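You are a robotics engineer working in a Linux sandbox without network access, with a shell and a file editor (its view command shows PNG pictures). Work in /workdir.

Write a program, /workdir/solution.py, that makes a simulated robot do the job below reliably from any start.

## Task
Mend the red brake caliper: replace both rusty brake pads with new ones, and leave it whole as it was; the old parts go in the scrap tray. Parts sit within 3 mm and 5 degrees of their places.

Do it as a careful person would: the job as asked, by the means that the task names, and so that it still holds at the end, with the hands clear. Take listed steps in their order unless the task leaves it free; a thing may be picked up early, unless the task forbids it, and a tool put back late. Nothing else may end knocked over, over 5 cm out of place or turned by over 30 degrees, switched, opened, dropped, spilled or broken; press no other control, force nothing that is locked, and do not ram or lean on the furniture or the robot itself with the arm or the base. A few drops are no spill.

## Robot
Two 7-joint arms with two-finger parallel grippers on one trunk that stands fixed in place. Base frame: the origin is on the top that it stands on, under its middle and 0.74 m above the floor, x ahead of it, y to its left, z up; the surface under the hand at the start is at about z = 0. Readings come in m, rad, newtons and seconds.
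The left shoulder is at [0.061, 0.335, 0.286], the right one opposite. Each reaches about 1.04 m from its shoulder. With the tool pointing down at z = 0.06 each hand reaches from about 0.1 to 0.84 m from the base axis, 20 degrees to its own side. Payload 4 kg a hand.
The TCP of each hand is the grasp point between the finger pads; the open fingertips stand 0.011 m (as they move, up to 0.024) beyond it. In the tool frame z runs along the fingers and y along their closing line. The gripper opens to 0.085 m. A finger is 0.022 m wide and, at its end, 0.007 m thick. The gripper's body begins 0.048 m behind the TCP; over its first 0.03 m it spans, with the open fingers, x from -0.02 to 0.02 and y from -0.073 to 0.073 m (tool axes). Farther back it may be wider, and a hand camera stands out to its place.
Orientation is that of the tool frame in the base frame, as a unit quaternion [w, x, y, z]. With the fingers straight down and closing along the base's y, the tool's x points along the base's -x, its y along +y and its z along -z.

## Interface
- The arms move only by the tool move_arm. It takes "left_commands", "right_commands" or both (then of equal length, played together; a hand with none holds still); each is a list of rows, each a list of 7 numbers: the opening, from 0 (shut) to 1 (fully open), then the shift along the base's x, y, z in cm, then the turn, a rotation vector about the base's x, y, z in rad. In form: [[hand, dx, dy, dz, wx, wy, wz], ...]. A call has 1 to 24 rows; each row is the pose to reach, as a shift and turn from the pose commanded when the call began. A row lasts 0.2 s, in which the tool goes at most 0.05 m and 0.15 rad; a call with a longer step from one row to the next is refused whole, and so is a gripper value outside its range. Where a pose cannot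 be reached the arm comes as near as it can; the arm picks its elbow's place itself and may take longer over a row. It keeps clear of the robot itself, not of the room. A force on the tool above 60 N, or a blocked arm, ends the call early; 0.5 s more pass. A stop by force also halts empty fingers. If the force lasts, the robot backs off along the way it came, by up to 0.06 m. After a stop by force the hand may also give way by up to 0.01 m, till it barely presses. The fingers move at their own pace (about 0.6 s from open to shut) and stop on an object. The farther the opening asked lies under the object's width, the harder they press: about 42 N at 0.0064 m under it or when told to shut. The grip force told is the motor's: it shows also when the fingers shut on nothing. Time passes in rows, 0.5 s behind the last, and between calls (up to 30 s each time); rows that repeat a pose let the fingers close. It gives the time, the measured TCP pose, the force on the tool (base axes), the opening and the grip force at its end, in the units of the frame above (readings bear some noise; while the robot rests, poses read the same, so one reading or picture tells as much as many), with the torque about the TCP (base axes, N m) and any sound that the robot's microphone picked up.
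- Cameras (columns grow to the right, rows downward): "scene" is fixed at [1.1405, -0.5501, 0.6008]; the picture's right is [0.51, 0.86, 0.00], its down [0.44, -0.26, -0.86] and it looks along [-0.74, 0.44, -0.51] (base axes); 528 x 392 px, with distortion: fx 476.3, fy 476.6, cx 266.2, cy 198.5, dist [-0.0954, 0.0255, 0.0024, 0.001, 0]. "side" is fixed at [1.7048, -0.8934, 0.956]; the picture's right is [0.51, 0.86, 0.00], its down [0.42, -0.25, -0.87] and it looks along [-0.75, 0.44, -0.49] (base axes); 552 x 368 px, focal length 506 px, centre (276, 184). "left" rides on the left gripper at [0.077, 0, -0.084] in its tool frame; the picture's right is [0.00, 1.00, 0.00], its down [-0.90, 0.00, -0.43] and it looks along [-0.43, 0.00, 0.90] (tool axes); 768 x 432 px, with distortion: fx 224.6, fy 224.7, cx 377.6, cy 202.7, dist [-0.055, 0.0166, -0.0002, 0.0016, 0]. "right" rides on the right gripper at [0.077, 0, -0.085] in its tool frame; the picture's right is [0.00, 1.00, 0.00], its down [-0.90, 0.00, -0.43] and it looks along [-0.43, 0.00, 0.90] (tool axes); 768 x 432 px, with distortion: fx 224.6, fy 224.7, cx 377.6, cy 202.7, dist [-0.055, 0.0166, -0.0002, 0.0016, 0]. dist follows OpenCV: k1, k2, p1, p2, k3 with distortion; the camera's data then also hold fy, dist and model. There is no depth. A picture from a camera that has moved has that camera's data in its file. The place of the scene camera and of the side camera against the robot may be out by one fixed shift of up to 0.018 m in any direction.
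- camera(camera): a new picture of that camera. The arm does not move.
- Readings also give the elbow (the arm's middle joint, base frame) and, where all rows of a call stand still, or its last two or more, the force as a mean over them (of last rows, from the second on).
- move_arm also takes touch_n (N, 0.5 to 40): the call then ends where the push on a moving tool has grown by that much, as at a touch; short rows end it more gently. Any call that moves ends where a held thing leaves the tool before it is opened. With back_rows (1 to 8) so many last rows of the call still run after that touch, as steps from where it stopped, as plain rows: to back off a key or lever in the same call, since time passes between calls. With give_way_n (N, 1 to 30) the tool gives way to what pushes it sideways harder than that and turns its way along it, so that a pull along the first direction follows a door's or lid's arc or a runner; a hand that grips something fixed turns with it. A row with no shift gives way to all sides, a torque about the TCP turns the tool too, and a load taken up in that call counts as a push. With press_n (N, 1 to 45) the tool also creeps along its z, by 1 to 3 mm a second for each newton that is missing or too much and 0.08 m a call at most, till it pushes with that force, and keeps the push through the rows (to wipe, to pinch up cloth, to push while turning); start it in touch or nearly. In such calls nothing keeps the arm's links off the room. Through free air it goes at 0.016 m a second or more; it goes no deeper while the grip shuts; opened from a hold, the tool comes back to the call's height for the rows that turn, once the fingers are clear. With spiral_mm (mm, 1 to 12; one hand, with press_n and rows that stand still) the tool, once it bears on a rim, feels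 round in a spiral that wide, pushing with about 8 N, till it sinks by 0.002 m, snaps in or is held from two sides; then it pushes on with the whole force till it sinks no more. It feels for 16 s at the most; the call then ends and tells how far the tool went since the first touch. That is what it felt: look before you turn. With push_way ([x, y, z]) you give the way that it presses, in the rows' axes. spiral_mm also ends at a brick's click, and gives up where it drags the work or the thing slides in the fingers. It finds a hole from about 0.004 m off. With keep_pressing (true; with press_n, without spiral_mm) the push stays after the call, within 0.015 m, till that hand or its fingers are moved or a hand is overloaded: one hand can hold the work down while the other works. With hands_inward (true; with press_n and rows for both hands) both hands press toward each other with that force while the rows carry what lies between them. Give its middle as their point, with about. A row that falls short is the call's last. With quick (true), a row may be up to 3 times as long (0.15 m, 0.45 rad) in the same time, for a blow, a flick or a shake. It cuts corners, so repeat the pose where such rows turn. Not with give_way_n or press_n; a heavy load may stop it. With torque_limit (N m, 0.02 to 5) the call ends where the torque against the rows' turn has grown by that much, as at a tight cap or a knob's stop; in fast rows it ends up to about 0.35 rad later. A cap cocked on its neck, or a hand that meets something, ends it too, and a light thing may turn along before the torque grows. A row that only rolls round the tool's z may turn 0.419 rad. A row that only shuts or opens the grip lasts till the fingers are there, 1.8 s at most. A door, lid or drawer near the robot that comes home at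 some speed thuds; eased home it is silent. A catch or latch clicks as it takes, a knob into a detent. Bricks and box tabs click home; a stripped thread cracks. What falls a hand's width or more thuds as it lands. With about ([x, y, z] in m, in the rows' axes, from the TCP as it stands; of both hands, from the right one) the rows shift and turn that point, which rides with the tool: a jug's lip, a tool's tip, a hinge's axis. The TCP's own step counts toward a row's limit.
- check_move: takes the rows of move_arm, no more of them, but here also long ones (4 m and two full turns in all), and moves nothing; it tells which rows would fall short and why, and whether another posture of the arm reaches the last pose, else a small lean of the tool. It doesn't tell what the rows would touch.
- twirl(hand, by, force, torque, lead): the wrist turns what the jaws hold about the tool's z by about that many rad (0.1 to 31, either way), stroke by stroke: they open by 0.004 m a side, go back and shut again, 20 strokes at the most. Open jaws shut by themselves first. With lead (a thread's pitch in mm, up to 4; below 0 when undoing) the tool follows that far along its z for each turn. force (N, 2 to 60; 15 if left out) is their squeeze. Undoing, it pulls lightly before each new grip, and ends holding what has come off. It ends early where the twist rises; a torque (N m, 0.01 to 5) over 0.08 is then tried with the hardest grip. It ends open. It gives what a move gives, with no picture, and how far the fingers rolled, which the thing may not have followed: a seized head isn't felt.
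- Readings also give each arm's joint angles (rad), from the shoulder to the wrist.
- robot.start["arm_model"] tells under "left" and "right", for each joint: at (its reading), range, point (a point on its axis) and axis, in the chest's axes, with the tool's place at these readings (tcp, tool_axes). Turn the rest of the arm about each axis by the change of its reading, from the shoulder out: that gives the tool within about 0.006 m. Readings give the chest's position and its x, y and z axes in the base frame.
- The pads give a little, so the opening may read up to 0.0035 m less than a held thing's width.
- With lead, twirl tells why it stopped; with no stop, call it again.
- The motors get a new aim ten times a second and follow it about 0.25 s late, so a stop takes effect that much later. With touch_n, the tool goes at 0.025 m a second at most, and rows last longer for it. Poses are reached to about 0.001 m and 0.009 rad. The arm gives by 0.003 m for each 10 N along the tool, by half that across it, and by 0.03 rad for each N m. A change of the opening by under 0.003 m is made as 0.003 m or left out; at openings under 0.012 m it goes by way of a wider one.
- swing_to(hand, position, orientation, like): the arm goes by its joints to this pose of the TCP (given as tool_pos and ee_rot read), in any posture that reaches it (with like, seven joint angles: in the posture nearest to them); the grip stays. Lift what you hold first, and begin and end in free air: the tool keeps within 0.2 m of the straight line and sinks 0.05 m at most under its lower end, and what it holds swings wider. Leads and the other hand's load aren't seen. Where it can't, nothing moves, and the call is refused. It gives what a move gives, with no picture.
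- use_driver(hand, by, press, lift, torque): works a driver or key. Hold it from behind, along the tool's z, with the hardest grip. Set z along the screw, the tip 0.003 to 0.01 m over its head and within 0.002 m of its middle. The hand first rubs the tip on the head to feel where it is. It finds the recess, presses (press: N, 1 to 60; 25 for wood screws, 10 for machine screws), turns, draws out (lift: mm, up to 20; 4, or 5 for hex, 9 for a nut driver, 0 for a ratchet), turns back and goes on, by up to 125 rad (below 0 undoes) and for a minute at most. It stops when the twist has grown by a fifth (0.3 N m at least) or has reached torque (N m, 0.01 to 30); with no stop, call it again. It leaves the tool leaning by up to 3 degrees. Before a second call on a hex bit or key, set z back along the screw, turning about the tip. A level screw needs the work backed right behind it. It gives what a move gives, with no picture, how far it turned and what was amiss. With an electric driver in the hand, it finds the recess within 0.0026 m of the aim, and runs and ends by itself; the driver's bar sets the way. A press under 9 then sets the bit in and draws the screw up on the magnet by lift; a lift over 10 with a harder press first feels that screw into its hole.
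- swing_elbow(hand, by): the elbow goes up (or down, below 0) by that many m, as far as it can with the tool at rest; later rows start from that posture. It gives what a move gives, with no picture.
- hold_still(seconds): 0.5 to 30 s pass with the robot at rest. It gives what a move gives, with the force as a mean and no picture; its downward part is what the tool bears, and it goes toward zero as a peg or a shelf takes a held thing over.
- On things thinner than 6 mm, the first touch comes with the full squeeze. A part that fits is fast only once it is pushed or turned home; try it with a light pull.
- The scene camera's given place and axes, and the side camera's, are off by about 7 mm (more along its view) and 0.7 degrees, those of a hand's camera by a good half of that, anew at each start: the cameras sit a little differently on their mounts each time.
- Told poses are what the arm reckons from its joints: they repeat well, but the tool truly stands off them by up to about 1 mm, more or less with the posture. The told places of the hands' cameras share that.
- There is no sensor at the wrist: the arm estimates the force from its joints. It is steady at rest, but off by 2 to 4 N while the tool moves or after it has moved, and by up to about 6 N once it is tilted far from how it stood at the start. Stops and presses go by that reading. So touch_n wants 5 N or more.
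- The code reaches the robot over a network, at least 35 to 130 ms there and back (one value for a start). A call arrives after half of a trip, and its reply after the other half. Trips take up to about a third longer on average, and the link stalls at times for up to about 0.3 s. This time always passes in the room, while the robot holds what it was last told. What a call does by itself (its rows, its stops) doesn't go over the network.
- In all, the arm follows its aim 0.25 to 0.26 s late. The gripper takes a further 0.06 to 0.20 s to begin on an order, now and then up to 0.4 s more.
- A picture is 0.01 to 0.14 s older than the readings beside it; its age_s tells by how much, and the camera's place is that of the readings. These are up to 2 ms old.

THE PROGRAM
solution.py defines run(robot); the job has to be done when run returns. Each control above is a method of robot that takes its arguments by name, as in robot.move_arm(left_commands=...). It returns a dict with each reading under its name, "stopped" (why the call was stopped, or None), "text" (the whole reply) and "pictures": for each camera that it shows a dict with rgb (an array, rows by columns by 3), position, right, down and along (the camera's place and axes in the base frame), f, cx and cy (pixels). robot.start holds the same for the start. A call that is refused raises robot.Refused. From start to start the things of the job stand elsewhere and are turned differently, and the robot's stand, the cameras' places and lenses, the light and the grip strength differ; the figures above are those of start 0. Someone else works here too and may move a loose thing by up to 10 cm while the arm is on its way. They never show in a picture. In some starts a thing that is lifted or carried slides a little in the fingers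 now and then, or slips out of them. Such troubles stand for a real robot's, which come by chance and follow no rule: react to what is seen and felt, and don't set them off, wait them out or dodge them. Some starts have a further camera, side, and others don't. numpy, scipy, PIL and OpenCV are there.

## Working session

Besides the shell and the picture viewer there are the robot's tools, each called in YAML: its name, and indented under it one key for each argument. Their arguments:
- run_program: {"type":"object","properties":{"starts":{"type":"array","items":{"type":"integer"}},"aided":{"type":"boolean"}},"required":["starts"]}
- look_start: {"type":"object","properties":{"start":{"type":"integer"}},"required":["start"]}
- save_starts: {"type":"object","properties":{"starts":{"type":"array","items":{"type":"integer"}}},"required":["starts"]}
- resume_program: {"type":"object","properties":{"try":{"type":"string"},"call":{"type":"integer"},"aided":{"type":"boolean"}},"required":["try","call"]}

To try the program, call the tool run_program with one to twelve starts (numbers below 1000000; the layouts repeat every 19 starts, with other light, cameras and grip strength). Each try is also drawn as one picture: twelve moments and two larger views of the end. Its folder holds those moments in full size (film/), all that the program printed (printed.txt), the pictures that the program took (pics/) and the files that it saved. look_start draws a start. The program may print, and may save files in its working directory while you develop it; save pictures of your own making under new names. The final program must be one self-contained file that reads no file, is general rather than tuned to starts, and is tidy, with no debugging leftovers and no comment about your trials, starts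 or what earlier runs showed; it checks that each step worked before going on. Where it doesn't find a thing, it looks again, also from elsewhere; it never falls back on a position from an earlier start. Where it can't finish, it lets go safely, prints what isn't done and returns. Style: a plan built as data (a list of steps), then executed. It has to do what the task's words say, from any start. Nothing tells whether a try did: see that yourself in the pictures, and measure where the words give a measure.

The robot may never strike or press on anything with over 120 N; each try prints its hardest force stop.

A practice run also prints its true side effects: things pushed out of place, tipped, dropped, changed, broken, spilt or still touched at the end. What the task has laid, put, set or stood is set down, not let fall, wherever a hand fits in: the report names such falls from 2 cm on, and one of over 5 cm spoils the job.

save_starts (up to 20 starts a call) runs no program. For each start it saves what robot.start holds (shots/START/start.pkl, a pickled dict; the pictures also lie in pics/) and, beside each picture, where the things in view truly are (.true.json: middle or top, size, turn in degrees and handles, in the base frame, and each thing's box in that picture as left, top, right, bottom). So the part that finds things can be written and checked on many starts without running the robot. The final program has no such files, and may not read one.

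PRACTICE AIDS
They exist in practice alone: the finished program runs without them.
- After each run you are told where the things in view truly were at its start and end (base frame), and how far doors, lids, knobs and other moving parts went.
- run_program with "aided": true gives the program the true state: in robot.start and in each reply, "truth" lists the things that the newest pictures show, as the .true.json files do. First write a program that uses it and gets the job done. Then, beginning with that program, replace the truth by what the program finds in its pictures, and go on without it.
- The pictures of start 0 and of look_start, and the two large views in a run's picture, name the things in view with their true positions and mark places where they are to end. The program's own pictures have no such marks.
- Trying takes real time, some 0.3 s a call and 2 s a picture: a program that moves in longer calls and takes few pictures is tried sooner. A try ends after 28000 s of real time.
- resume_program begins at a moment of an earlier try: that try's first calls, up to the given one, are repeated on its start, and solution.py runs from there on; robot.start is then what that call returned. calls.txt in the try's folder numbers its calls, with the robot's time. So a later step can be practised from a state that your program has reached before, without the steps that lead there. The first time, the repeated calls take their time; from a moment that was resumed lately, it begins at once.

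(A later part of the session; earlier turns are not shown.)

```bash
cd /workdir && cat src/d_arm.py src/e_bench.py
```

```text
# ------------------------------------------------------------------------------------------ arm

class Hand:
    """One arm, moved to absolute poses. Its postures are reckoned with the elbow straight up."""

    WIDE = 85

    def __init__(self, robot, side):
        self.robot, self.side = robot, side
        model = robot.start["arm_model"][side]
        chest = frame(np.transpose(robot.start["chest axes"]), 1000 * np.array(robot.start["chest position"]))
        joints = apply(chest, 1000 * np.array(model["point"] + [model["tcp"]]))
        self.shoulder = np.r_[joints[0, :2], joints[1, 2]]
        self.links = norm(np.diff([self.shoulder, *joints[[3, 5, 7]]], axis=0), axis=1)
        sense = np.sign(model["axis"][0][2])
        self.senses = np.array([sense, 1, -sense, 1, -sense, 1, -sense])
        self.limits = np.array(model["range"])
        self.heard = ""
        self.note(robot.start)
        self.aim, self.opening = self.pose, min(self.width, self.WIDE)
        self.mount = inv(self.pose) @ View(robot.start["pictures"][side]).pose

    def note(self, reply):
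        w, x, y, z = reply[self.side + "_ee_rot"]
        self.pose = frame(Rotation.from_quat([x, y, z, w]).as_matrix(), 1000 * np.array(reply[self.side + "_tool_pos"]))
        self.width = 1000 * reply[self.side + "_width"]
        self.force = np.array(reply[self.side + "_force"])
        self.angles = np.array(reply[self.side + "_joint angles"]) * self.senses
        self.stopped, self.text = reply["stopped"], reply["text"]
        self.heard += "".join(line for line in self.text.splitlines() if line.startswith("heard"))

    def picture(self):
        return self.robot.camera(camera=self.side)["pictures"][self.side]

    def posture(self, poses):
        """The joint angles for one pose or a stack of them, mirrored to be alike for both arms."""
        upper, fore, hand = self.links
        wrist = poses[..., :3, 3] - hand * poses[..., :3, 2] - self.shoulder
        span = np.clip(norm(wrist, axis=-1), upper - fore + 1, upper + fore)
        swing = np.arctan2(wrist[..., 1], wrist[..., 0])
        bend = np.arccos(np.clip((span ** 2 - upper ** 2 - fore ** 2) / (2 * upper * fore), -1, 1))
        lean = (np.arctan2(norm(wrist[..., :2], axis=-1), wrist[..., 2])
                - np.arctan2(fore * np.sin(bend), upper + fore * np.cos(bend)))
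        forearm = Rotation.from_euler("ZY", np.c_[swing.ravel(), (lean + bend).ravel()]).inv().as_matrix()
        rest = forearm.reshape(*swing.shape, 3, 3) @ poses[..., :3, :3]
        roll = np.arctan2(rest[..., 1, 2], rest[..., 0, 2])
        over = np.abs(roll) > np.pi / 2
        pitch = np.arccos(np.clip(rest[..., 2, 2], -1, 1)) * np.where(over, -1, 1)
        spin = np.arctan2(-rest[..., 2, 1], rest[..., 2, 0])
        return np.stack([swing, lean, 0 * lean, bend, wrap(roll + over * np.pi), pitch, wrap(spin + over * np.pi)], -1)

    def pose_at(self, angles):
        swing, lean, _, bend, roll, pitch, spin = np.degrees(angles)
        upper, fore, hand = self.links
        return (shift(*self.shoulder) @ turn("z", swing) @ turn("y", lean) @ shift(z=upper) @ turn("y", bend)
                @ shift(z=fore) @ turn("z", roll) @ turn("y", pitch) @ turn("z", spin + 180) @ shift(z=hand))

    def strain(self, poses):
        """A cost that grows toward the ends of the joints and is infinite for poses out of reach."""
        angles = self.posture(poses)
        room = np.minimum(angles - self.limits[:, 0], self.limits[:, 1] - angles) - [1.1, 0.2, 0, 0, 0, 0.1, 0.12]
        room[..., 3] = np.minimum(angles[..., 3] - 0.25, self.limits[3, 1] - 0.05 - angles[..., 3])
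        cost = (np.clip(1 - room / [0.3, 0.3, 0.3, 0.2, 0.3, 0.3, 0.5], 0, 1) ** 2).sum(-1)
        return np.where(room.min(-1) > 0, cost, np.inf)

    def sweep(self, goal):
        """The poses on the way to the goal when all joints turn evenly."""
        start, end = self.posture(self.aim), self.posture(goal)
        laps = (self.angles[4] + self.angles[6] - start[4] - start[6]) / (2 * np.pi)
        start[6] += 2 * np.pi * np.round(laps)
        count = int(norm((end - start) * [25, 25, 0, 20, 10, 12, 9])) + 1
        return [self.pose_at(start + (end - start) * k / count) for k in range(count)] + [goal]

    def play(self, poses, **options):
        """Runs one row to each pose and tells whether that went without a stop."""
        for first in range(0, len(poses), 20):
            part = poses[first:first + 20]
            rows = [[self.opening / self.WIDE, *(gap(self.aim, pose) / [10, 10, 10, 1, 1, 1]).tolist()] for pose in part]
            self.note(self.robot.move_arm(**{self.side + "_commands": rows}, **options))
            self.aim = self.pose if self.stopped or "out of reach" in self.text else part[-1]
            if self.aim is not part[-1]:
                return False
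        return True

    def move(self, *goals, pace=35, **options):
        """Goes straight from goal to goal, by at most pace a row."""
        rows = []
        for start, goal in zip((self.aim, *goals), goals):
            step = gap(start, goal)
            count = int(np.ceil(max(norm(step[:3]) / pace, norm(step[3:]) / 0.13)))
            rows += [blend(start, goal, k / count) for k in range(1, count + 1)]
        return self.play(rows or [self.aim], **options)

    def settle(self, goal):
        """In free air, takes out what is left of the miss."""
        for _ in range(3):
            miss = gap(self.pose, goal)
            if norm(miss[:3]) < 0.6 and norm(miss[3:]) < 0.008:
                break
            self.aim = self.pose
            self.move(goal)

    def jaws(self, opening):
        self.opening = float(np.clip(opening, 0, self.WIDE))
        self.play([self.aim])

    def swing(self, goal):
        """Goes to the goal by the joints, ending with the elbow up; tells whether it could."""
        x, y, z, w = Rotation.from_matrix(goal[:3, :3]).as_quat().tolist()
        try:
            self.note(self.robot.swing_to(hand=self.side, position=(goal[:3, 3] / 1000).tolist(), orientation=[w, x, y, z],
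                                          like=(self.posture(goal) * self.senses).tolist()))
        except self.robot.Refused:
            return False
        self.aim = self.pose
        return not self.stopped


# ---------------------------------------------------------------------------------------- bench

class Bench:
    """What stands where. Whatever is neither bare wood nor a known thing counts as a steep hill."""

    CELL, HALF, HILL = 5, 1100, 290

    def __init__(self):
        line = np.arange(-self.HALF, self.HALF, self.CELL, float)
        self.grid = np.stack(np.meshgrid(line, line, [0], indexing="ij"), -1)[:, :, 0]
        self.wood = self.free = np.zeros(self.grid.shape[:2], bool)
        self.hills = np.full(self.free.shape, self.HILL)
        self.things = []

    def cells(self, points):
        cells = np.clip(np.rint((points[..., :2] + self.HALF) / self.CELL), 0, len(self.grid) - 1).astype(int)
        return cells[..., 0], cells[..., 1]

    def others(self, *things):
        return [thing for thing in self.things if thing.pose is not None and thing not in things]

    def is_free(self, points):
        return self.free[self.cells(points)]

    def distance(self, mask):
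        """For each cell of the mask, how far it is to the nearest cell outside it."""
        return cv2.distanceTransform(mask.astype(np.uint8), cv2.DIST_L2, 5) * self.CELL

    def footprints(self, things):
        mask = np.zeros(self.free.shape, np.uint8)
        for thing in things:
            cells = np.int32(self.cells(apply(thing.pose, thing.corners))[::-1]).T
            cv2.fillConvexPoly(mask, cv2.convexHull(np.ascontiguousarray(cells)), 1)
        return mask > 0

    def paint(self, view, colour, height=0):
        """Where on a level plane the view shows the colour; not a number where it shows nothing."""
        plane = self.grid + [0, 0, height]
        pixels, depth = view.project(plane)
        near = view.shows(pixels) & (depth > 0) & (norm(plane - view.pose[:3, 3], axis=-1) < 3 * view.pose[2, 3])
        column, row = np.rint(pixels[near]).astype(int).T
        painted = np.full(self.free.shape, np.nan, np.float32)
        painted[near] = likeness(view.tones[row, column], colour)
        return painted

    def learn(self, views):
        """Marks as free the bench that the views show, and the bench under the known things."""
        for view in views:
            self.wood = self.wood | (cv2.morphologyEx(np.uint8(self.paint(view, "wood") > 0.5), cv2.MORPH_OPEN, np.ones((3, 3))) > 0)
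        known = self.distance(~self.footprints(self.others())) < 15
        self.free = cv2.morphologyEx(np.uint8(self.free | self.wood | known), cv2.MORPH_CLOSE, np.ones((5, 5))) > 0
        self.hills = np.minimum(4 * self.distance(~self.free), self.HILL)

    def patches(self, thing, marks, count=3):
        """Poses at which the thing's footprint covers a patch of marks that has none around it."""
        middle, half, merits = len(self.grid) // 2, thing.corners[:, :2].max(0), []
        near = self.grid[middle - 30:middle + 31, middle - 30:middle + 31]
        for yaw in range(0, 180, 10):
            beyond = (np.abs(apply(turn("z", -yaw), near)[..., :2]) - half).max(-1)
            inside, around = beyond < -5, (beyond > 10) & (beyond < 30)
            merits.append(cv2.filter2D(np.float32(marks), -1, inside / inside.sum() - 2 * around / around.sum()))
        yaws, merit = 10 * np.argmax(merits, 0), np.max(merits, 0)
        for _ in range(count):
            cell = np.unravel_index(merit.argmax(), merit.shape)
            merit[norm(self.grid - self.grid[cell], axis=-1) < 100] = -np.inf
            yield shift(*self.grid[cell]) @ turn("z", yaws[cell])

    def clearance(self, points, things, far=30):
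        """How far each point is from the bench and the things, up to far; negative inside them."""
        flat = points.reshape(-1, 3)
        room = np.minimum(flat[:, 2] - self.hills[self.cells(flat)], far)
        for thing in things:
            local = apply(inv(thing.pose), flat)
            near = np.flatnonzero(np.all((local > thing.corners.min(0) - far) & (local < thing.corners.max(0) + far), 1))
            for solid in thing.solids if len(near) else ():
                room[near] = np.minimum(room[near], (local[near] @ solid.planes[:, :3].T + solid.planes[:, 3]).max(1))
        return room.reshape(points.shape[:-1])

    def spots(self, part, rest, near):
        """Poses in which the part would rest well clear of everything, and a cost for each."""
        room = np.minimum(self.distance(self.free) - 25, self.distance(~self.footprints(self.others(part))))
        places = self.grid[::4, ::4][room[::4, ::4] > 30]
        places = places[np.argsort(norm(places - near, axis=1))[:300]]
        turns = np.array([turn("z", yaw) @ rest for yaw in range(0, 360, 30)])
        poses = (np.array([shift(*place) for place in places]).reshape(-1, 1, 4, 4) @ turns).reshape(-1, 4, 4)
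        least = room[self.cells(apply(poses, part.hull))].min(1)
        costs = norm(poses[:, :2, 3] - near[:2], axis=1) / 150 + np.clip(50 - least, 0, None) / 20
        return poses[least > 18], costs[least > 18]


# ---------------------------------------------------------------------------------------- parts

# The tool's pose in the part's frame, the part's width there, the opening to come with, how far the
# hand may stay above that pose, a cost, and whether the part can be put into the caliper like that.
Grip = namedtuple("Grip", "pose width opening rise cost exact")

# The way into a seat as offsets from it, the height from which on the part has entered, the force
# that then takes it home, and the sound that tells so.
Entry = namedtuple("Entry", "way entered force sound")


def reach_for(point, lean, yaw, depth):
    """A tool pose that comes down on the point, which ends up depth beyond its centre point."""
    return shift(*point) @ lean @ turn("z", yaw) @ DOWN @ shift(z=-depth)


class Part(Thing):
    """A loose thing with its ways to be held and to lie, the handiest one first."""

    TWINS = (np.eye(4),)

    def __init__(self, name, solids, grips, lies):
        super().__init__(name, solids)
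        self.seat = None
        self.grips = [grip._replace(pose=twin @ grip.pose) for grip in grips for twin in self.TWINS]
        self.rests = [shift(*-apply(lie, self.middle)[:2], -apply(lie, self.corners)[:, 2].min()) @ lie for lie in lies]
        self.hull = np.vstack([self.skin[0][::8], self.corners[ConvexHull(self.corners).vertices]])

    def is_at(self, pose, millimetres, degrees):
        return any(norm(apply(pose @ twin, self.middle) - self.centre) < millimetres
                   and norm(gap(pose @ twin, self.pose)[3:]) < np.radians(degrees) for twin in self.TWINS)

    def is_seated(self):
        return self.is_at(self.seat, 2.2, 4.5)

    def targets(self):
        """The ways to bring the part to its seat, each as the poses to pass, and their costs."""
        return [[self.seat @ twin] for twin in self.TWINS], 0

    def fittings(self):
        """The poses in the caliper that the part may have if it is near where it is believed to be."""
        return [self.seat] if norm(self.seat[:2, 3] - self.pose[:2, 3]) < 30 else []

    def levelled(self):
        """The pose with the part turned onto the nearest of its rests, and by how many degrees."""
        tilts = [(twin @ inv(rest))[:3, 2] for twin in self.TWINS for rest in self.rests]
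        up = max((self.pose[:3, :3] @ tilt for tilt in tilts), key=lambda up: up[2])
        axis, angle = np.cross(up, [0, 0, 1]), np.arccos(min(up[2], 1))
        tilt = nudge([0, 0, 0, *axis / (norm(axis) + 1e-9) * angle])
        return shift(*self.centre) @ tilt @ shift(*-self.centre) @ self.pose, np.degrees(angle)


class Pad(Part):
    """It enters clear of the caliper's bosses, and then slides down along them."""

    ENTRY = Entry([(4, 0, 72), (4, 0, 52), (-0.4, 0, 52)], 24, 18, "")

    def __init__(self, name, colour, thickness):
        faces, edges = (thickness, thickness + 11, 3), (76, Hand.WIDE, 13)
        grips = [Grip(reach_for((thickness / 2, 0, 40), turn("x", lean), yaw, 17), *faces, abs(lean) / 20, True)
                 for lean in (0, -5, 5, -12, 12) for yaw in (90, -90)]
        grips += [Grip(reach_for((thickness / 2, side * 22, 28), turn("x", -side * lean), yaw, 12), *faces, 2, False)
                  for side in SIDES for lean in (45, 90, 135) for yaw in (90, -90)]
        grips += [Grip(reach_for((4, 0, 34), turn("y", lean), yaw, 7), *edges, 1.5, False)
                  for lean in (0, -20, 20, -45, 45, -65, 65, -90, 90, -115, 115, -135, 135) for yaw in (0, 180)]
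        super().__init__(name, pad_shape(colour, thickness), grips, [np.eye(4), turn("y", 90), turn("y", -90)])


class Clip(Part):
    TWINS = np.eye(4), turn("z", 180)
    ENTRY = Entry([(-1.5, 0, 30), (-1.5, 0, 19), (0, 0, 19)], 12, 40, "snap")

    def __init__(self, name):
        grips = [Grip(reach_for((0, 0, 8), turn("y", -lean), yaw, 19), 20, 34, 12, cost + (yaw != 0), lean < 50)
                 for lean, cost in ((30, 0), (20, 0.6), (45, 0.6), (0, 1), (65, 2), (90, 2), (120, 2)) for yaw in (0, 180)]
        super().__init__(name, clip_shape(), grips, [turn("y", 90)])


class Spring(Part):
    TWINS = np.eye(4), turn("z", 180)
    ENTRY = Entry([(0, 0, 30), (0, 0, 12)], 1.8, 0, "")

    def __init__(self, name):
        grips = [Grip(reach_for((0, 0, 16), turn("z", yaw) @ turn("y", lean), 0, 18), 14, 26, 3, abs(lean) / 20 + yaw / 180, abs(lean) < 30)
                 for yaw in (0, 90) for lean in (0, -20, 20, -45, 45)]
        super().__init__(name, spring_shape(), grips, [np.eye(4)])


class Pin(Part):
    """Being round, it is always reckoned as turned so that its y axis is level."""

    ROLLS = 0, -12, 12, -22, 22, -30, 30

    def __init__(self, name):
        grips = [grip._replace(cost=grip.cost + cost, rise=7, exact=cost < 1)
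                 for station, width, cost in ((3, 6, 0), (14, 6, 0.6), (45, 11, 1.5), (-22, 6, 3))
                 for grip in self.grips_at(station, width, (0,) if cost < 1 else (0, -24, 24))]
        super().__init__(name, pin_shape(), grips, [turn("y", -PIN_SLOPE)])
        self.pushed_from = np.inf

    @staticmethod
    def grips_at(station, width, rolls=ROLLS, depth=17):
        return [Grip(reach_for((station, 0, 0), turn("x", roll) @ turn("y", pitch), yaw, depth), width, width + 15, 0,
                     abs(roll) / 20 + abs(pitch) / 15 + (yaw == 0) / 4, True)
                for roll in rolls for pitch in (0, -15, 15) for yaw in (180, 0)]

    def unroll(self, up=(0, 0, 1)):
        _, y, z = np.array(up) @ self.pose[:3, :3]
        self.pose = self.pose @ turn("x", np.degrees(np.arctan2(-y, z)))

    def stand_out(self):
        """How far the pin stands out of its seat, or None if it is not in that hole."""
        pose = inv(self.seat) @ self.pose
        return pose[0, 3] if pose[0, 3] < 88 and norm(pose[1:3, 3]) < 6 and pose[0, 0] > 0.99 else None

    def stroke(self, start, end, swing, roll=0):
        """The poses that the pin passes when it is worked along its hole."""
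        return [self.seat @ shift(out) @ turn("x", roll + angle) for out in (start, end) for angle in (0, -swing, swing)]

    def targets(self):
        return [self.stroke(97, 50, 14, roll) for roll in self.ROLLS], np.abs(self.ROLLS) / 20

    def fittings(self):
        out = self.stand_out()
        return [] if out is None else [self.seat @ shift(near) for near in range(0, 85, 4) if abs(near - out) < 30 or near < 5]

    def is_at(self, pose, millimetres, degrees):
        return norm(pose[:3, 3] - self.pose[:3, 3]) < millimetres and pose[:3, 0] @ self.pose[:3, 0] > np.cos(np.radians(degrees))

    def is_seated(self):
        return self.is_at(self.seat, 1.5, 4.5)

    def levelled(self):
        self.unroll()
        return super().levelled()


@cache
def hand_points(opening):
    """Points on the fingers, the camera and the wrist, in the tool's frame."""
    solids = hand_shape(opening)
    wrist = [Solid("hand", box((35, 100), both(25), (-112, -68))), Solid("hand", lathe(2, (0, 0), (-80, 42), (-140, 50), (-330, 50))),
             Solid("hand", lathe(2, (0, 0), (-135, 70), (-185, 70)))]
    return np.vstack([*(solid.points for solid in solids + wrist), surface(solids[1::2], 5)[0],
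                      surface(solids[::2], 12)[0], surface(wrist, 28)[0]])
```

```bash
cd /workdir && cat src/f_worker.py
```

```text
# --------------------------------------------------------------------------------------- worker

Choice = namedtuple("Choice", "grip goal cost")


def back(poses):
    return poses @ shift(z=-25)


def hover(poses):
    """Where the tool waits before it comes to a pose, and after it has left it."""
    return raised(back(poses), 45)


class Worker:
    """The working arm and its camera, with the looks and moves that all steps are made of."""

    def __init__(self, hand, bench, mast):
        self.hand, self.bench, self.mast = hand, bench, mast
        self.lens, self.wood = np.eye(4), None
        self.held = self.grip = None

    # Moving

    def room(self, poses, opening, *ignored, load=False):
        """How far the hand, and perhaps its load, stay from everything at each of the poses."""
        points = hand_points(round(opening))
        if load and self.held:
            points = np.vstack([points, apply(inv(self.grip.pose), self.held.hull)])
        return self.bench.clearance(apply(poses, points), self.bench.others(self.held, *ignored)).min(-1)

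    def expect(self, went=True, otherwise="the arm was stopped"):
        """Checks that a move went through and that the load is still there."""
        if self.held:
            self.held.pose = self.hand.pose @ inv(self.grip.pose)
            if not self.is_holding():
                raise Mishap(f"the {self.held.name} slipped out of the fingers")
        if not went:
            raise Mishap(otherwise)

    def is_holding(self):
        return abs(self.hand.width - self.grip.width) < 3.5 and "left the tool" not in self.hand.text

    def route(self, goal):
        """A way to the goal that rises over whatever stands between."""
        path = np.array(self.hand.sweep(goal))
        lifts, tight = np.zeros(len(path)), np.arange(len(path))
        while len(tight) and lifts.max() < Bench.HILL:
            tight = tight[self.room(raised(path[tight], lifts[tight]), self.hand.width, self.mast, load=True) < 14]
            lifts[tight] += 12
        lifts = maximum_filter1d(lifts, 3)
        return *raised(path, np.minimum(np.maximum.accumulate(lifts), np.maximum.accumulate(lifts[::-1])[::-1])), goal

    def go(self, goal):
        """Travels through free air; where the arm falls short on the way, it carries on from there."""
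        for _ in range(3):
            self.hand.move(*self.route(goal))
            self.expect(not self.hand.stopped)
            if norm(gap(self.hand.pose, goal) * [1, 1, 1, 100, 100, 100]) < 8:
                return
        raise Mishap("the arm cannot get there")

    def feel(self, *goals, force=9, pace=5):
        """Moves gently and tells whether it got through. The force reading wavers, so a touch has to recur."""
        for goal in goals:
            for _ in range(4):
                start = self.hand.pose
                if self.hand.move(goal, pace=pace, touch_n=force):
                    break
                self.expect("out of reach" not in self.hand.text)
                if norm(gap(start, self.hand.pose)[:3]) < 4:
                    return False
                self.hand.move(blend(self.hand.pose, start, 2 / norm(gap(start, self.hand.pose)[:3])))
            else:
                return False
        self.expect()
        return True

    def unwind(self):
        """Brings the elbow back up if it has wandered."""
        hand = self.hand
        if np.abs(hand.angles - hand.posture(hand.pose))[[0, 1, 2, 3]].max() > 0.6:
            hand.move(raised(hand.aim, max(0, 200 - hand.aim[2, 3])))
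            hand.swing(self.home())

    def home(self):
        """A pose high over the bench, at a comfortable distance from the shoulder."""
        way = self.hand.pose[:2, 3] - self.hand.shoulder[:2]
        yaw = np.degrees(np.arctan2(way[1], way[0]))
        return shift(*self.hand.shoulder[:2], 330) @ turn("z", yaw) @ shift(420) @ turn("z", 180) @ DOWN

    # Looking

    def picture(self):
        view = View(self.hand.picture(), self.hand)
        self.wood = view.wood() if self.wood is None else self.wood
        view.tones -= self.wood
        view.pose = view.pose @ self.lens
        return view

    def viewpoints(self, target, distance, count, *ignored):
        """Tool poses from which the camera sees the target from so many sides."""
        sides = np.array(list(itertools.product(range(0, 360, 15), (65, 78, 52))))
        cameras = np.array([shift(*target) @ turn("z", azimuth) @ turn("y", elevation + 90) @ turn("z", 90) @ shift(z=-distance)
                            for azimuth, elevation in sides])
        poses = cameras @ inv(self.hand.mount)
        sight = target + (cameras[:, None, :3, 3] - target) * np.linspace(25 / distance, 1, 20)[:, None]
        costs = (self.hand.strain(poses) + np.abs(sides[:, 1] - 65) / 30
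                 + 0.15 * np.abs(self.hand.posture(poses) - self.hand.posture(self.hand.aim)).sum(1)
                 + 2 * (self.bench.clearance(sight, self.bench.others(self.held, *ignored)).min(1) < 0))
        costs[self.room(poses, self.hand.opening if not self.held else self.hand.width, load=True) < 15] = np.inf
        chosen = []
        while len(chosen) < count and np.isfinite(costs.min()):
            chosen.append(costs.argmin())
            apart = np.abs(wrap(np.radians(sides[:, 0] - sides[chosen[-1], 0])))
            costs = costs + np.where(apart < 0.3, np.inf, 5 * np.maximum(1 - apart / min(2 * np.pi / count, 1.6), 0))
        return sorted(poses[chosen], key=lambda pose: self.hand.posture(pose)[6])

    def look(self, target, distance, count, *ignored):
        """Pictures of the target from several sides, from farther off if the arm cannot come that near."""
        if not self.held:
            self.hand.opening = Hand.WIDE
        for stretch in (1, 1.25, 1.6, 0.8, 2.2):
            poses = self.viewpoints(target, distance * stretch, count, *ignored)
            if len(poses) >= min(count, 2):
                break
        views = []
        for pose in poses:
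            self.go(pose)
            views.append(self.picture())
        return views

    def check_hold(self):
        """Looks at the load, and takes account of it if it has slid in the fingers."""
        part, view, others = self.held, self.picture(), self.bench.others(self.held)
        expected, pivot, play = part.pose, self.hand.pose @ shift(z=15), np.array([3, 0.3, 3, 0.005, 0.05, 0.005])
        fit = refine(part, [view], others, pivot, play, reaches=(8, 6, 4, 3, 2))[0]
        if fit < 0.55:
            first = part.pose
            search(part, [view], others, [expected], pivot[:3, :3], play * 2.5)
            if refine(part, [view], others, pivot, play)[0] < fit + 0.1:
                part.pose = first
        moved = norm(view.project(apply(part.pose, part.hull))[0] - view.project(apply(expected, part.hull))[0], axis=1)
        if np.percentile(moved, 80) > 3:
            self.grip = self.grip._replace(pose=inv(part.pose) @ self.hand.pose)
        self.expect()
        return view

    # Handling

    def reachable(self, part, pose, grips):
        """Those of the grips that can be had on the part at a pose, each just clear of what it lies on."""
        tools = pose @ np.array([grip.pose for grip in grips]).reshape(-1, 4, 4)
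        costs = [grip.cost for grip in grips] + self.hand.strain(tools) + self.hand.strain(hover(tools))
        for k in np.argsort(costs)[:np.isfinite(costs).sum()]:
            grip, tries = grips[k], raised(tools[k], np.arange(grips[k].rise + 1))
            rooms = np.minimum(self.room(tries, grip.width, part), self.room(tries, grip.opening, part))
            tool = tries[np.argmax(rooms >= min(rooms.max(), 0.9))]
            if rooms.max() > 0.3 and self.room(np.array([back(tool), hover(tool)]), grip.opening, part).min() > 2:
                yield grip._replace(pose=inv(pose) @ tool, cost=costs[k])

    def pair(self, part, grips, goals, costs=0, loosely=False, is_good=lambda goal: True):
        """The grip and the goal that strain the arm least and bump into nothing, or None.

        The grips come by rising cost, and each goal is a series of poses that the part has to pass.
        Where it is set down loosely, the fingertips may touch a little before it does.
        """
        best, goals = Choice(None, None, np.inf), np.array(goals)
        for grip in grips if len(goals) else ():
            if grip.cost >= best.cost:
                break
            tools = raised(goals @ grip.pose, loosely * (grip.rise + 1))
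            totals = grip.cost + costs + self.hand.strain(tools).max(1) + self.hand.strain(hover(tools[:, 0]))
            for k in np.argsort(totals)[:300]:
                if totals[k] >= best.cost:
                    break
                leaving = np.array([tools[k, 0], back(tools[k, 0]), hover(tools[k, 0])])
                if (self.room(leaving, grip.opening, part).min() > 1 and self.room(tools[k], grip.width, part).min() > 1
                        and is_good(goals[k, 0])):
                    best = Choice(grip, goals[k, 0], totals[k])
        return best if best.grip else None

    def choose(self, part, grips, *goals):
        """Pairs a goal with a grip that can be had on the part where it is; in the hand, it keeps its grip."""
        return self.pair(part, [self.grip] if self.held else self.reachable(part, part.pose, grips), *goals)

    def approach(self, pose):
        """Comes gently from above to a pose."""
        self.expect(self.hand.move(hover(pose)))
        self.expect(self.feel(back(pose), pose @ shift(z=-2)), "the way down is blocked")
        self.hand.settle(pose)

    def grasp(self, part, grip):
        hand, pose = self.hand, part.pose @ grip.pose
        hand.opening = grip.opening
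        self.go(hover(pose))
        hand.jaws(grip.opening)
        self.approach(pose)
        hand.jaws(0)
        miss = gap(np.eye(4), inv(pose) @ hand.pose) * [1, 0, 1, 0, 1, 0]
        self.held, self.grip = part, grip._replace(pose=grip.pose @ nudge(miss), cost=0)
        self.expect()

    def lift(self):
        goal = raised(self.hand.aim, 70)
        self.expect(self.feel(goal, force=15, pace=8) or self.hand.move(goal, pace=4), f"the {self.held.name} is stuck")

    def release(self):
        """Opens the fingers and takes them away."""
        self.hand.jaws(self.grip.opening)
        self.held = None
        self.expect(self.hand.move(back(self.hand.aim), hover(self.hand.aim), pace=10))

    def set_down(self, goal):
        """Lowers the load onto the bench or the tray till it touches."""
        pose = goal @ self.grip.pose
        self.expect(self.feel(raised(pose, self.grip.rise + 5)), "the way down is blocked")
        touched = not self.feel(raised(pose, -10), force=6, pace=2.5)
        self.expect(touched, f"the {self.held.name} did not come to rest")
        self.release()

    def twist(self, axis, distance, lead, swing):
        """Works the held pin along its hole, turning it to and fro; gives how far the hand got."""
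        hand, sense = self.hand, np.sign(distance)
        hold, last, trim, done = inv(axis) @ hand.aim, np.zeros(4), np.zeros(2), [0]
        while done[-1] < abs(distance) - 0.3 and (len(done) < 8 or done[-1] > done[-7] + 1):
            target = np.r_[sense * min(done[-1] + lead, abs(distance) + 2), trim, swing * (-1) ** len(done)]
            count = max(3, int(np.ceil(abs(target[3] - last[3]) / 7)))
            stroke = np.linspace(last, target, count + 1)[1:]
            self.expect(hand.play([axis @ shift(*row[:3]) @ turn("x", row[3]) @ hold for row in stroke]))
            reached = (inv(axis) @ hand.pose @ inv(hold))[:3, 3]
            last, trim = target, np.clip(trim - 0.3 * reached[1:], -3, 3)
            done.append(sense * reached[0])
        self.expect(hand.move(axis @ shift(sense * done[-1]) @ hold))
        return done[-1]

    def shove(self, axis, distance):
        """Pushes against the axis with shut fingers, a little harder each time, till nothing gives."""
        hand, start = self.hand, self.hand.pose
        hold, trim, done, lag = inv(axis) @ hand.aim, np.zeros(2), 0, 0
        while done < distance + 3:
            ahead = min(done + min(lag + 8, 18), distance + 12)
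            self.expect(hand.move(axis @ shift(-ahead, *trim) @ hold, pace=4))
            reached = gap(start, hand.pose)[:3] @ axis[:3, :3]
            if -reached[0] < done + 0.7 and lag > 7:
                break
            done, trim = -reached[0], np.clip(trim - 0.7 * reached[1:], -6, 6)
            lag = ahead - done
        self.expect(hand.move(axis @ shift(5 - done) @ hold))
```

```bash
cd /workdir && cat src/g_job.py
```

```text
# ------------------------------------------------------------------------------------------ job

FLAT = np.array([1, 1, 0, 0, 0, 0.02])
FREE = np.array([1, 1, 1, 0.02, 0.02, 0.02])
LENS_PLAY = 4, 4, 8, 0.008, 0.008, 0.008
TRIMS = (0, 0), (0, 0), (-1.2, 0), (0, 1.6), (0, -1.6), (1.2, 0), (-1.2, 3), (-1.2, -3)


class Job:
    """What is known of the bench, and the steps of the repair."""

    def __init__(self, robot):
        self.robot, self.bench, self.worker = robot, Bench(), None
        self.hands = [Hand(robot, side) for side in ("left", "right")]
        self.caliper, self.rack = Thing("caliper", caliper_shape()), Thing("rack", rack_shape())
        self.tray, self.mast = Thing("scrap tray", tray_shape()), Thing("mast", mast_shape(), np.eye(4))
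        self.parts = {part.name: part for part in (
            Clip("clip"), Spring("spring"), Pin("first pin"), Pin("second pin"), Pad("first old pad", "rust", 8),
            Pad("second old pad", "rust", 8), Pad("first new pad", "blue", 15), Pad("second new pad", "blue", 15))}
        self.bench.things = [self.mast, self.caliper, self.rack, self.tray, *self.parts.values()]

    # Finding the furniture

    def survey(self):
        """Finds the caliper, the rack and the tray, and learns how the hand camera sits on its mount."""
        for hand in self.hands:
            hand.move(raised(hand.aim, max(0, 420 - hand.aim[2, 3])))
        views = next(filter(None, map(self.overview, self.sightings())), None)
        if not views:
            raise GiveUp("the caliper was not found")
        self.bench.learn(views)
        self.find_stand(self.tray, views)
        loaded = Thing("rack", rack_shape() + [solid.moved(slot) for slot in RACK_SLOTS for solid in pad_shape("blue", 15)])
        self.find_stand(loaded, views)
        self.rack.pose = loaded.pose
        slots = sorted((self.rack.pose @ slot for slot in RACK_SLOTS), key=lambda slot: norm(slot[:3, 3] - self.worker.hand.shoulder))
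        self.parts["first new pad"].pose, self.parts["second new pad"].pose = slots
        self.bench.learn(views)
        close = self.worker.look(apply(self.caliper.pose, (0, 0, 70)), 165, 4, self.caliper)
        clip, merits = self.parts["clip"], []
        for _ in range(2):
            self.caliper.pose = self.caliper.pose @ turn("z", 180)
            self.fill_seats()
            merits.append(search(clip, close, self.bench.others(clip), [clip.seat], np.eye(3), FLAT)[1])
        self.caliper.pose = self.caliper.pose @ turn("z", 180 * (merits[0] > merits[1]))
        self.fill_seats()
        if self.calibrate(views + close, (6, 4, 3, 2, 2)) < 0.45:
            raise GiveUp("the caliper does not look as expected")
        self.fill_seats()
        self.bench.learn(views + close)

    def sightings(self):
        """Places where the caliper may stand, from one camera after the other."""
        for name in ("scene", *self.robot.start["pictures"]):
            view = View(self.robot.camera(camera=name)["pictures"][name])
            view.tones -= view.wood()
            for pose in self.bench.patches(self.caliper, np.nan_to_num(self.bench.paint(view, "red", 60), nan=1), 2):
                if min(norm(pose[:2, 3] - hand.shoulder[:2]) for hand in self.hands) < 700:
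                    yield pose

    def overview(self, guess):
        """Looks at a place from high up with the nearer arm; gives the views if the caliper is there."""
        hand, idle = sorted(self.hands, key=lambda hand: norm(guess[:2, 3] - hand.shoulder[:2]))
        self.worker = Worker(hand, self.bench, self.mast)
        idle.swing(shift(400, idle.shoulder[1], 420) @ turn("z", 180) @ DOWN)
        hand.swing(shift(400, hand.shoulder[1], 380) @ turn("z", 180) @ DOWN)
        views = self.worker.look(guess[:3, 3] + (0, 0, 40), 430, 3)
        guesses = [shift(x, y) @ guess @ turn("z", yaw) for x, y in itertools.product(range(-60, 61, 20), repeat=2)
                   for yaw in range(0, 180, 15)]
        if views:
            search(self.caliper, views, [], guesses, np.eye(3), 8 * FLAT)
            starts = [self.caliper.pose @ turn("z", yaw) for yaw in (0, 90)]
            self.caliper.pose = max(starts, key=lambda start: refine(
                Thing("trial", self.caliper.solids, start), list(map(copy, views)), [], start, 8 * FLAT, LENS_PLAY, (8, 6, 4, 3))[0])
            if self.calibrate(views, (8, 6, 4, 3)) > 0.5:
                return views
        self.caliper.pose = None

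    def calibrate(self, views, reaches):
        fit, move = refine(self.caliper, views, self.bench.others(self.caliper), self.caliper.pose, 8 * FLAT, LENS_PLAY, reaches)
        self.worker.lens = self.worker.lens @ move
        return fit

    def fill_seats(self):
        seats = {"clip": shift(-41, 0, 106), "spring": shift(z=84), "first pin": shift(2, -PIN_Y, PIN_Z),
                 "second pin": shift(2, PIN_Y, PIN_Z)}
        for name, yaw in (("first", 180), ("second", 0)):
            seats[name + " old pad"] = seats[name + " new pad"] = turn("z", yaw) @ shift(-26, 0, 40)
        for name, part in self.parts.items():
            part.seat = self.caliper.pose @ seats[name]
            part.pose = part.pose if "new" in name else part.seat

    def find_stand(self, thing, views):
        """Finds the rack or the tray as a gap in the bench's wood; looks from other places if need be."""
        for offset in (-300, 0), (300, 0), (0, -200), (0, 200), None:
            thing.pose, others, results = None, self.bench.others(thing), []
            for patch in self.bench.patches(thing, ~(self.bench.wood | self.bench.footprints(others))):
                spins = [patch @ turn("z", yaw) for yaw in range(0, 360, 30)]
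                match = search(thing, views, others, spins, np.eye(3), 8 * FLAT)[1]
                results.append((match * best_fit(thing, views, others, [thing.pose], 5 * FLAT), thing.pose))
            merit, pose = max(results, key=lambda result: result[0])
            thing.pose = pose if merit > 0.3 else None
            if merit > 0.3:
                return
            if offset:
                views = views + self.worker.look(apply(self.caliper.pose, (*offset, 0)), 420, 1)
                self.bench.learn(views)
        raise GiveUp(f"the {thing.name} was not found")

    def track_tray(self, views):
        """Follows the tray if it has been moved, and tells whether it has stayed in its place."""
        tray, others, before = self.tray, self.bench.others(self.tray, *self.in_tray()), self.tray.pose
        contents = self.in_tray()
        for attempt in range(3):
            if best_fit(tray, views, others + contents, [tray.pose], 4 * FLAT) > 0.4:
                break
            views = self.worker.look(tray.centre, 300 + 60 * attempt, 2, tray)
            guesses = [shift(x, y) @ before @ turn("z", yaw) for x, y in itertools.product(range(-140, 141, 20), repeat=2)
                       for yaw in range(0, 180, 15)]
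            search(tray, views, others, guesses, np.eye(3), 8 * FLAT, self.bench.is_free)
        else:
            raise GiveUp("the scrap tray was lost from sight")
        stayed = norm(apply(before, tray.corners) - apply(tray.pose, tray.corners), axis=1).max() < 8
        for part in () if stayed else contents:
            part.pose = tray.pose @ inv(before) @ part.pose
        return stayed

    def in_tray(self):
        return [part for part in self.parts.values() if part is not self.worker.held and self.is_scrapped(part)]

    # Finding the parts

    def find(self, part):
        """Looks where the part should be, then around there, then all over the bench."""
        under = part.centre * (1, 1, 0)
        places = [(under, 300), (under, 420), *((thing.centre, 400) for thing in (self.caliper, self.rack, self.tray))]
        for place in None, *places:
            if place and not self.spot(part, self.worker.look(*place, 2, part)):
                continue
            if self.measure(part, self.worker.look(part.centre, 170, 2, part)):
                return
        raise GiveUp(f"the {part.name} was not found")

    def spot(self, part, views):
        """Takes the part to be whatever the views show in its colours that nothing else accounts for."""
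        others, before = self.bench.others(part), part.pose
        hints = [hint for view in views
                 for hint in Evidence(view, part, others, part.centre[None], 2000, self.bench.is_free).hints(30)]
        if hints:
            guesses = [shift(*hint) @ turn("z", yaw) @ lie for hint in hints for yaw in range(0, 360, 20) for lie in part.rests]
            if search(part, views, others, guesses, np.eye(3), FREE * (8, 8, 4, 10, 10, 10), self.bench.is_free)[0] > 0.08:
                return True
        part.pose = before
        return False

    def measure(self, part, views):
        """Fits the part to close views, and trades the result for an exact pose if it is near one."""
        others, fittings, starts = self.bench.others(part), part.fittings(), [part.pose]
        if isinstance(part, Pin) and fittings and best_fit(part, views, others, fittings, (2, 0, 0, 0, 0, 0), (3, 2, 2)) > 0.45:
            return True
        fit = best_fit(part, views, others, starts + fittings[:1], 2 * FREE)
        if fit < 0.6:
            starts = [part.pose]
            search(part, views, others, starts, np.eye(3), 6 * FREE, self.bench.is_free)
            starts.append(part.pose)
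            fit = best_fit(part, views, others, starts + ([part.pose] if self.spot(part, views) else []), 3 * FREE)
        level, tilt = part.levelled()
        drops = raised(level, np.arange(-4, 4.1, 0.25))
        rooms = self.bench.clearance(apply(drops, part.hull), others).min(1)
        if part.is_seated():
            part.pose = part.seat
        elif tilt < 8 and rooms[0] < -0.3 < rooms[-1]:
            part.pose = drops[np.argmax(rooms > -0.1)]
            best_fit(part, views, others, [part.pose], 2 * FLAT)
        return fit > 0.4

    def is_out(self, part):
        """Whether the part lies low, beside the caliper."""
        points = apply(inv(self.caliper.pose) @ part.pose, part.hull)
        return points[:, 2].min() < 8 and np.abs(points[:, :2]).max(1).min() > 70

    def is_scrapped(self, part):
        points = apply(inv(self.tray.pose) @ part.pose, part.hull)
        return np.all(np.abs(points[:, :2]) < (87, 67)) and points[:, 2].min() < 15

    def is_seated(self, part):
        return part.is_seated()

    # Moving the parts

    def take(self, part, grip):
        """Picks the part up; if it lies loose, after a last look at it from just above."""
        worker, planned = self.worker, part.pose
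        if worker.held:
            return
        if not part.is_seated():
            worker.hand.opening = Hand.WIDE
            worker.go(hover(part.pose @ grip.pose))
            views, others = [worker.picture()], self.bench.others(part)
            search(part, views, others, [planned], np.eye(3), 6 * FLAT, self.bench.is_free)
            if best_fit(part, views, others, [planned, part.pose], 3 * FLAT) < 0.4 or not part.is_at(planned, 8, 10):
                raise Mishap(f"the {part.name} is not where it was")
        worker.grasp(part, grip)
        worker.lift()

    def put_aside(self, part):
        """Sets the part on a free bit of the bench, if possible so that it can be fitted from there."""
        worker = self.worker
        useful = [worker.pair(part, [grip], *part.targets()) for grip in part.grips if grip.exact]
        useful = [choice.grip._replace(cost=choice.cost) for choice in useful if choice]
        for rest, handy in [(part.rests[0], True)] * bool(useful) + [(rest, False) for rest in part.rests[::-1]]:
            goals, costs = self.bench.spots(part, rest, self.caliper.centre)
            if handy and len(goals):
                costs = costs + np.min([grip.cost + worker.hand.strain(goals @ grip.pose) for grip in useful], 0)
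            choice = worker.choose(part, part.grips, goals[:, None], costs, True,
                                   lambda goal: not handy or any(worker.reachable(part, goal, useful)))
            if choice:
                self.take(part, choice.grip)
                worker.go(hover(choice.goal @ worker.grip.pose))
                worker.check_hold()
                return worker.set_down(choice.goal)
        raise Mishap(f"there is no way to move the {part.name}")

    def scrap(self, pad):
        """Leans the pad into a clear part of the tray and lets it slide off the fingers."""
        worker, goals, costs = self.worker, [], []
        if not worker.held:
            self.track_tray(worker.look(self.tray.centre, 230, 1, self.tray))
        for x, y, yaw, side in itertools.product(range(-40, 41, 10), (-12, 0, 12), range(0, 360, 30), SIDES):
            flat = shift(x, y, 4) @ turn("z", yaw) @ pad.rests[1 + (side < 0)]
            margin = (np.array([81, 61]) - np.abs(apply(flat, pad.corners)[:, :2])).min()
            crowding = sum(max(0, 80 - norm(apply(self.tray.pose, (x, y, 5)) - other.centre)) for other in self.in_tray())
            for lean in (0, 45, 55) if margin > 4 else ():
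                goals.append([self.tray.pose @ raised(flat, 2) @ turn("y", -side * lean)])
                costs.append(max(0, 12 - margin) / 5 + crowding / 10 + (40 - abs(x)) / 20 + (lean > 45))
        choice = worker.choose(pad, pad.grips, goals, costs, True)
        if not choice:
            return self.put_aside(pad)
        self.take(pad, choice.grip)
        worker.go(hover(choice.goal @ worker.grip.pose))
        if self.track_tray([worker.check_hold()]):
            worker.set_down(choice.goal)

    def fetch(self, part):
        """Takes the part so that it can be fitted and gives the goal; else sets it down for a new grip."""
        worker = self.worker
        choice = (not worker.held or worker.grip.exact) and worker.choose(part, [grip for grip in part.grips if grip.exact], *part.targets())
        if not choice:
            return self.put_aside(part)
        self.take(part, choice.grip)
        return choice.goal

    def fit(self, part):
        """Lowers a pad, the spring or the clip into its seat, shifting it a little when it catches."""
        worker, hand, entry = self.worker, self.worker.hand, part.ENTRY
        goal = self.fetch(part)
        if goal is None:
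            return

        def tool(offset):
            return shift(*part.seat[:3, :3] @ (np.array(offset) + (*trim, 0))) @ goal @ worker.grip.pose

        def height():
            return (hand.pose @ inv(worker.grip.pose))[2, 3] - goal[2, 3]

        for trim in TRIMS:
            worker.go(tool(entry.way[0])) if trim is TRIMS[0] else worker.feel(tool(entry.way[0]), force=20)
            worker.check_hold()
            hand.settle(tool(entry.way[0]))
            if not worker.feel(*map(tool, entry.way[1:])):
                continue
            hand.settle(tool(entry.way[-1]))
            hand.heard = ""
            worker.feel(tool((*entry.way[-1][:2], -5)), force=8, pace=3)
            if entry.force and height() < entry.entered:
                worker.feel(tool((*entry.way[-1][:2], -14)), force=entry.force, pace=2)
            if entry.sound in hand.heard and (entry.sound or height() < min(entry.entered, 4)):
                worker.expect(hand.move(raised(hand.pose, 0.5)))
                return worker.release()
        worker.grip = worker.grip._replace(exact=False)
        raise Mishap(f"the {part.name} does not go in")

    def work(self, pin, station, width, end, lead, swing):
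        """Grips a pin that is in its hole, and twists it along till it stands out by so much."""
        worker, out = self.worker, pin.stand_out()
        choice = worker.choose(pin, pin.grips_at(station, width), [pin.stroke(out, end, swing)])
        worker.expect(choice, f"the {pin.name} is out of reach")
        worker.grasp(pin, choice.grip)
        worker.twist(pin.seat, end - out, lead, swing)

    def draw(self, pin):
        """Twists the pin out, first by its head, then with the fingers behind the head."""
        worker, out = self.worker, pin.stand_out()
        if out is not None and out < 26:
            self.work(pin, 51 - min(out, 4), 11, 32, 7, 17)
            return worker.release()
        if out is not None:
            self.work(pin, 25.5, 6, 98, 12, 11)
            if pin.stand_out() is not None:
                return worker.release()
            pin.unroll(-worker.hand.pose[:3, 2])
            worker.grip = worker.grip._replace(pose=inv(pin.pose) @ worker.hand.pose, rise=7, exact=False)
            worker.lift()
        self.put_aside(pin)

    def insert(self, pin):
        """Starts the pin in its hole; one that is in it is pushed on, or twisted if pushing did not do."""
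        worker, out = self.worker, pin.stand_out()
        if out is None:
            return self.start(pin)
        if out > pin.pushed_from - 3:
            pin.pushed_from = np.inf
            self.work(pin, 51 - min(out, 4), 11, max(out - 30, 0) - 1, 7, 17)
            return worker.release()
        pin.pushed_from = out
        knuckles = [grip._replace(pose=grip.pose @ shift(y=2), opening=0) for grip in pin.grips_at(68, 0, depth=18)]
        choice = worker.choose(pin, knuckles, [pin.stroke(out, -7, 0)])
        worker.expect(choice, f"the {pin.name} is out of reach")
        worker.hand.opening = 0
        worker.go(hover(pin.pose @ choice.grip.pose))
        worker.approach(pin.pose @ choice.grip.pose)
        worker.shove(pin.seat, out + 5)
        pin.pose = pin.seat
        worker.expect(worker.hand.move(hover(worker.hand.aim), pace=10))

    def start(self, pin):
        """Feels the tip into the hole, and twists the pin in till the hole bears it."""
        worker, hand = self.worker, self.worker.hand
        goal = self.fetch(pin)
        if goal is None:
            return
        worker.go(raised(goal, 10) @ worker.grip.pose)
        for y, z in (0, 0), (0, 0), (0, 1.5), (0, -1.5), (1.5, 0), (-1.5, 0), (0, 3), (0, -3):
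            before = shift(*pin.seat[:3, :3] @ (0, y, z)) @ goal
            worker.feel(before @ worker.grip.pose, force=25)
            worker.check_hold()
            hand.settle(before @ worker.grip.pose)
            worker.feel(before @ shift(-20) @ worker.grip.pose, force=7, pace=2)
            if (inv(pin.seat) @ pin.pose)[0, 3] < 86.7:
                worker.twist(pin.pose, 50 - (inv(pin.seat) @ pin.pose)[0, 3], 7, 14)
                worker.check_hold()
                if (inv(pin.seat) @ pin.pose)[0, 3] < 72:
                    pin.pushed_from = np.inf
                    return worker.release()
                break
        worker.feel(goal @ worker.grip.pose, force=40)
        worker.grip = worker.grip._replace(exact=False)
        raise Mishap(f"the {pin.name} does not go in")

    # Running the plan

    def perform(self, step):
        """Acts and looks in turn till the part is seen to be where the step wants it."""
        part, worker, trouble = self.parts[step.part], self.worker, "it did not stay in place"
        for _ in range(12):
            if not worker.held and step.is_done(self, part):
                return
            try:
                worker.unwind()
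                step.act(self, part)
            except Mishap as mishap:
                trouble = mishap
                self.recover()
            try:
                if not worker.held:
                    self.find(part)
            except Mishap:
                self.recover()
        raise GiveUp(trouble)

    def recover(self):
        """Gets the hand clear after a mishap. It keeps a load that it still has, unless that is stuck."""
        worker, hand = self.worker, self.worker.hand
        part, up = worker.held, raised(hand.aim, np.clip(180 - hand.aim[2, 3], 0, 70))
        stuck = isinstance(part, Pin) and part.stand_out() is not None
        if part and (stuck or not worker.is_holding() or not hand.move(up, pace=8, touch_n=25)):
            hand.jaws(worker.grip.opening)
            worker.held = None
        hand.move(up, pace=8, touch_n=15)

    def withdraw(self):
        """Sets down whatever is still held, and takes the hand away."""
        worker = self.worker
        try:
            if worker.held:
                self.put_aside(worker.held)
            worker.hand.opening = Hand.WIDE
            worker.go(worker.home())
        except Mishap:
            self.recover()


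Step = namedtuple("Step", "words part act is_done")

PLAN = [
    Step("pull the clip off", "clip", Job.put_aside, Job.is_out),
    Step("draw the first pin", "first pin", Job.draw, Job.is_out),
    Step("draw the second pin", "second pin", Job.draw, Job.is_out),
    Step("lift the spring off", "spring", Job.put_aside, Job.is_out),
    Step("scrap the first old pad", "first old pad", Job.scrap, Job.is_scrapped),
    Step("scrap the second old pad", "second old pad", Job.scrap, Job.is_scrapped),
    Step("fit the first new pad", "first new pad", Job.fit, Job.is_seated),
    Step("fit the second new pad", "second new pad", Job.fit, Job.is_seated),
    Step("put the spring back", "spring", Job.fit, Job.is_seated),
    Step("push the first pin home", "first pin", Job.insert, Job.is_seated),
    Step("push the second pin home", "second pin", Job.insert, Job.is_seated),
    Step("snap the clip on", "clip", Job.fit, Job.is_seated),
]


def run(robot):
    job, remaining = Job(robot), list(PLAN)
    try:
        job.survey()
        while remaining:
            job.perform(remaining[0])
            remaining.pop(0)
        print("Both pads are replaced and the caliper is whole again.")
    except (GiveUp, Mishap, robot.Refused) as reason:
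        print(f"Stopped, because {reason}. Not done: {'; '.join(step.words for step in remaining)}.")
    if job.worker:
        job.withdraw()
```

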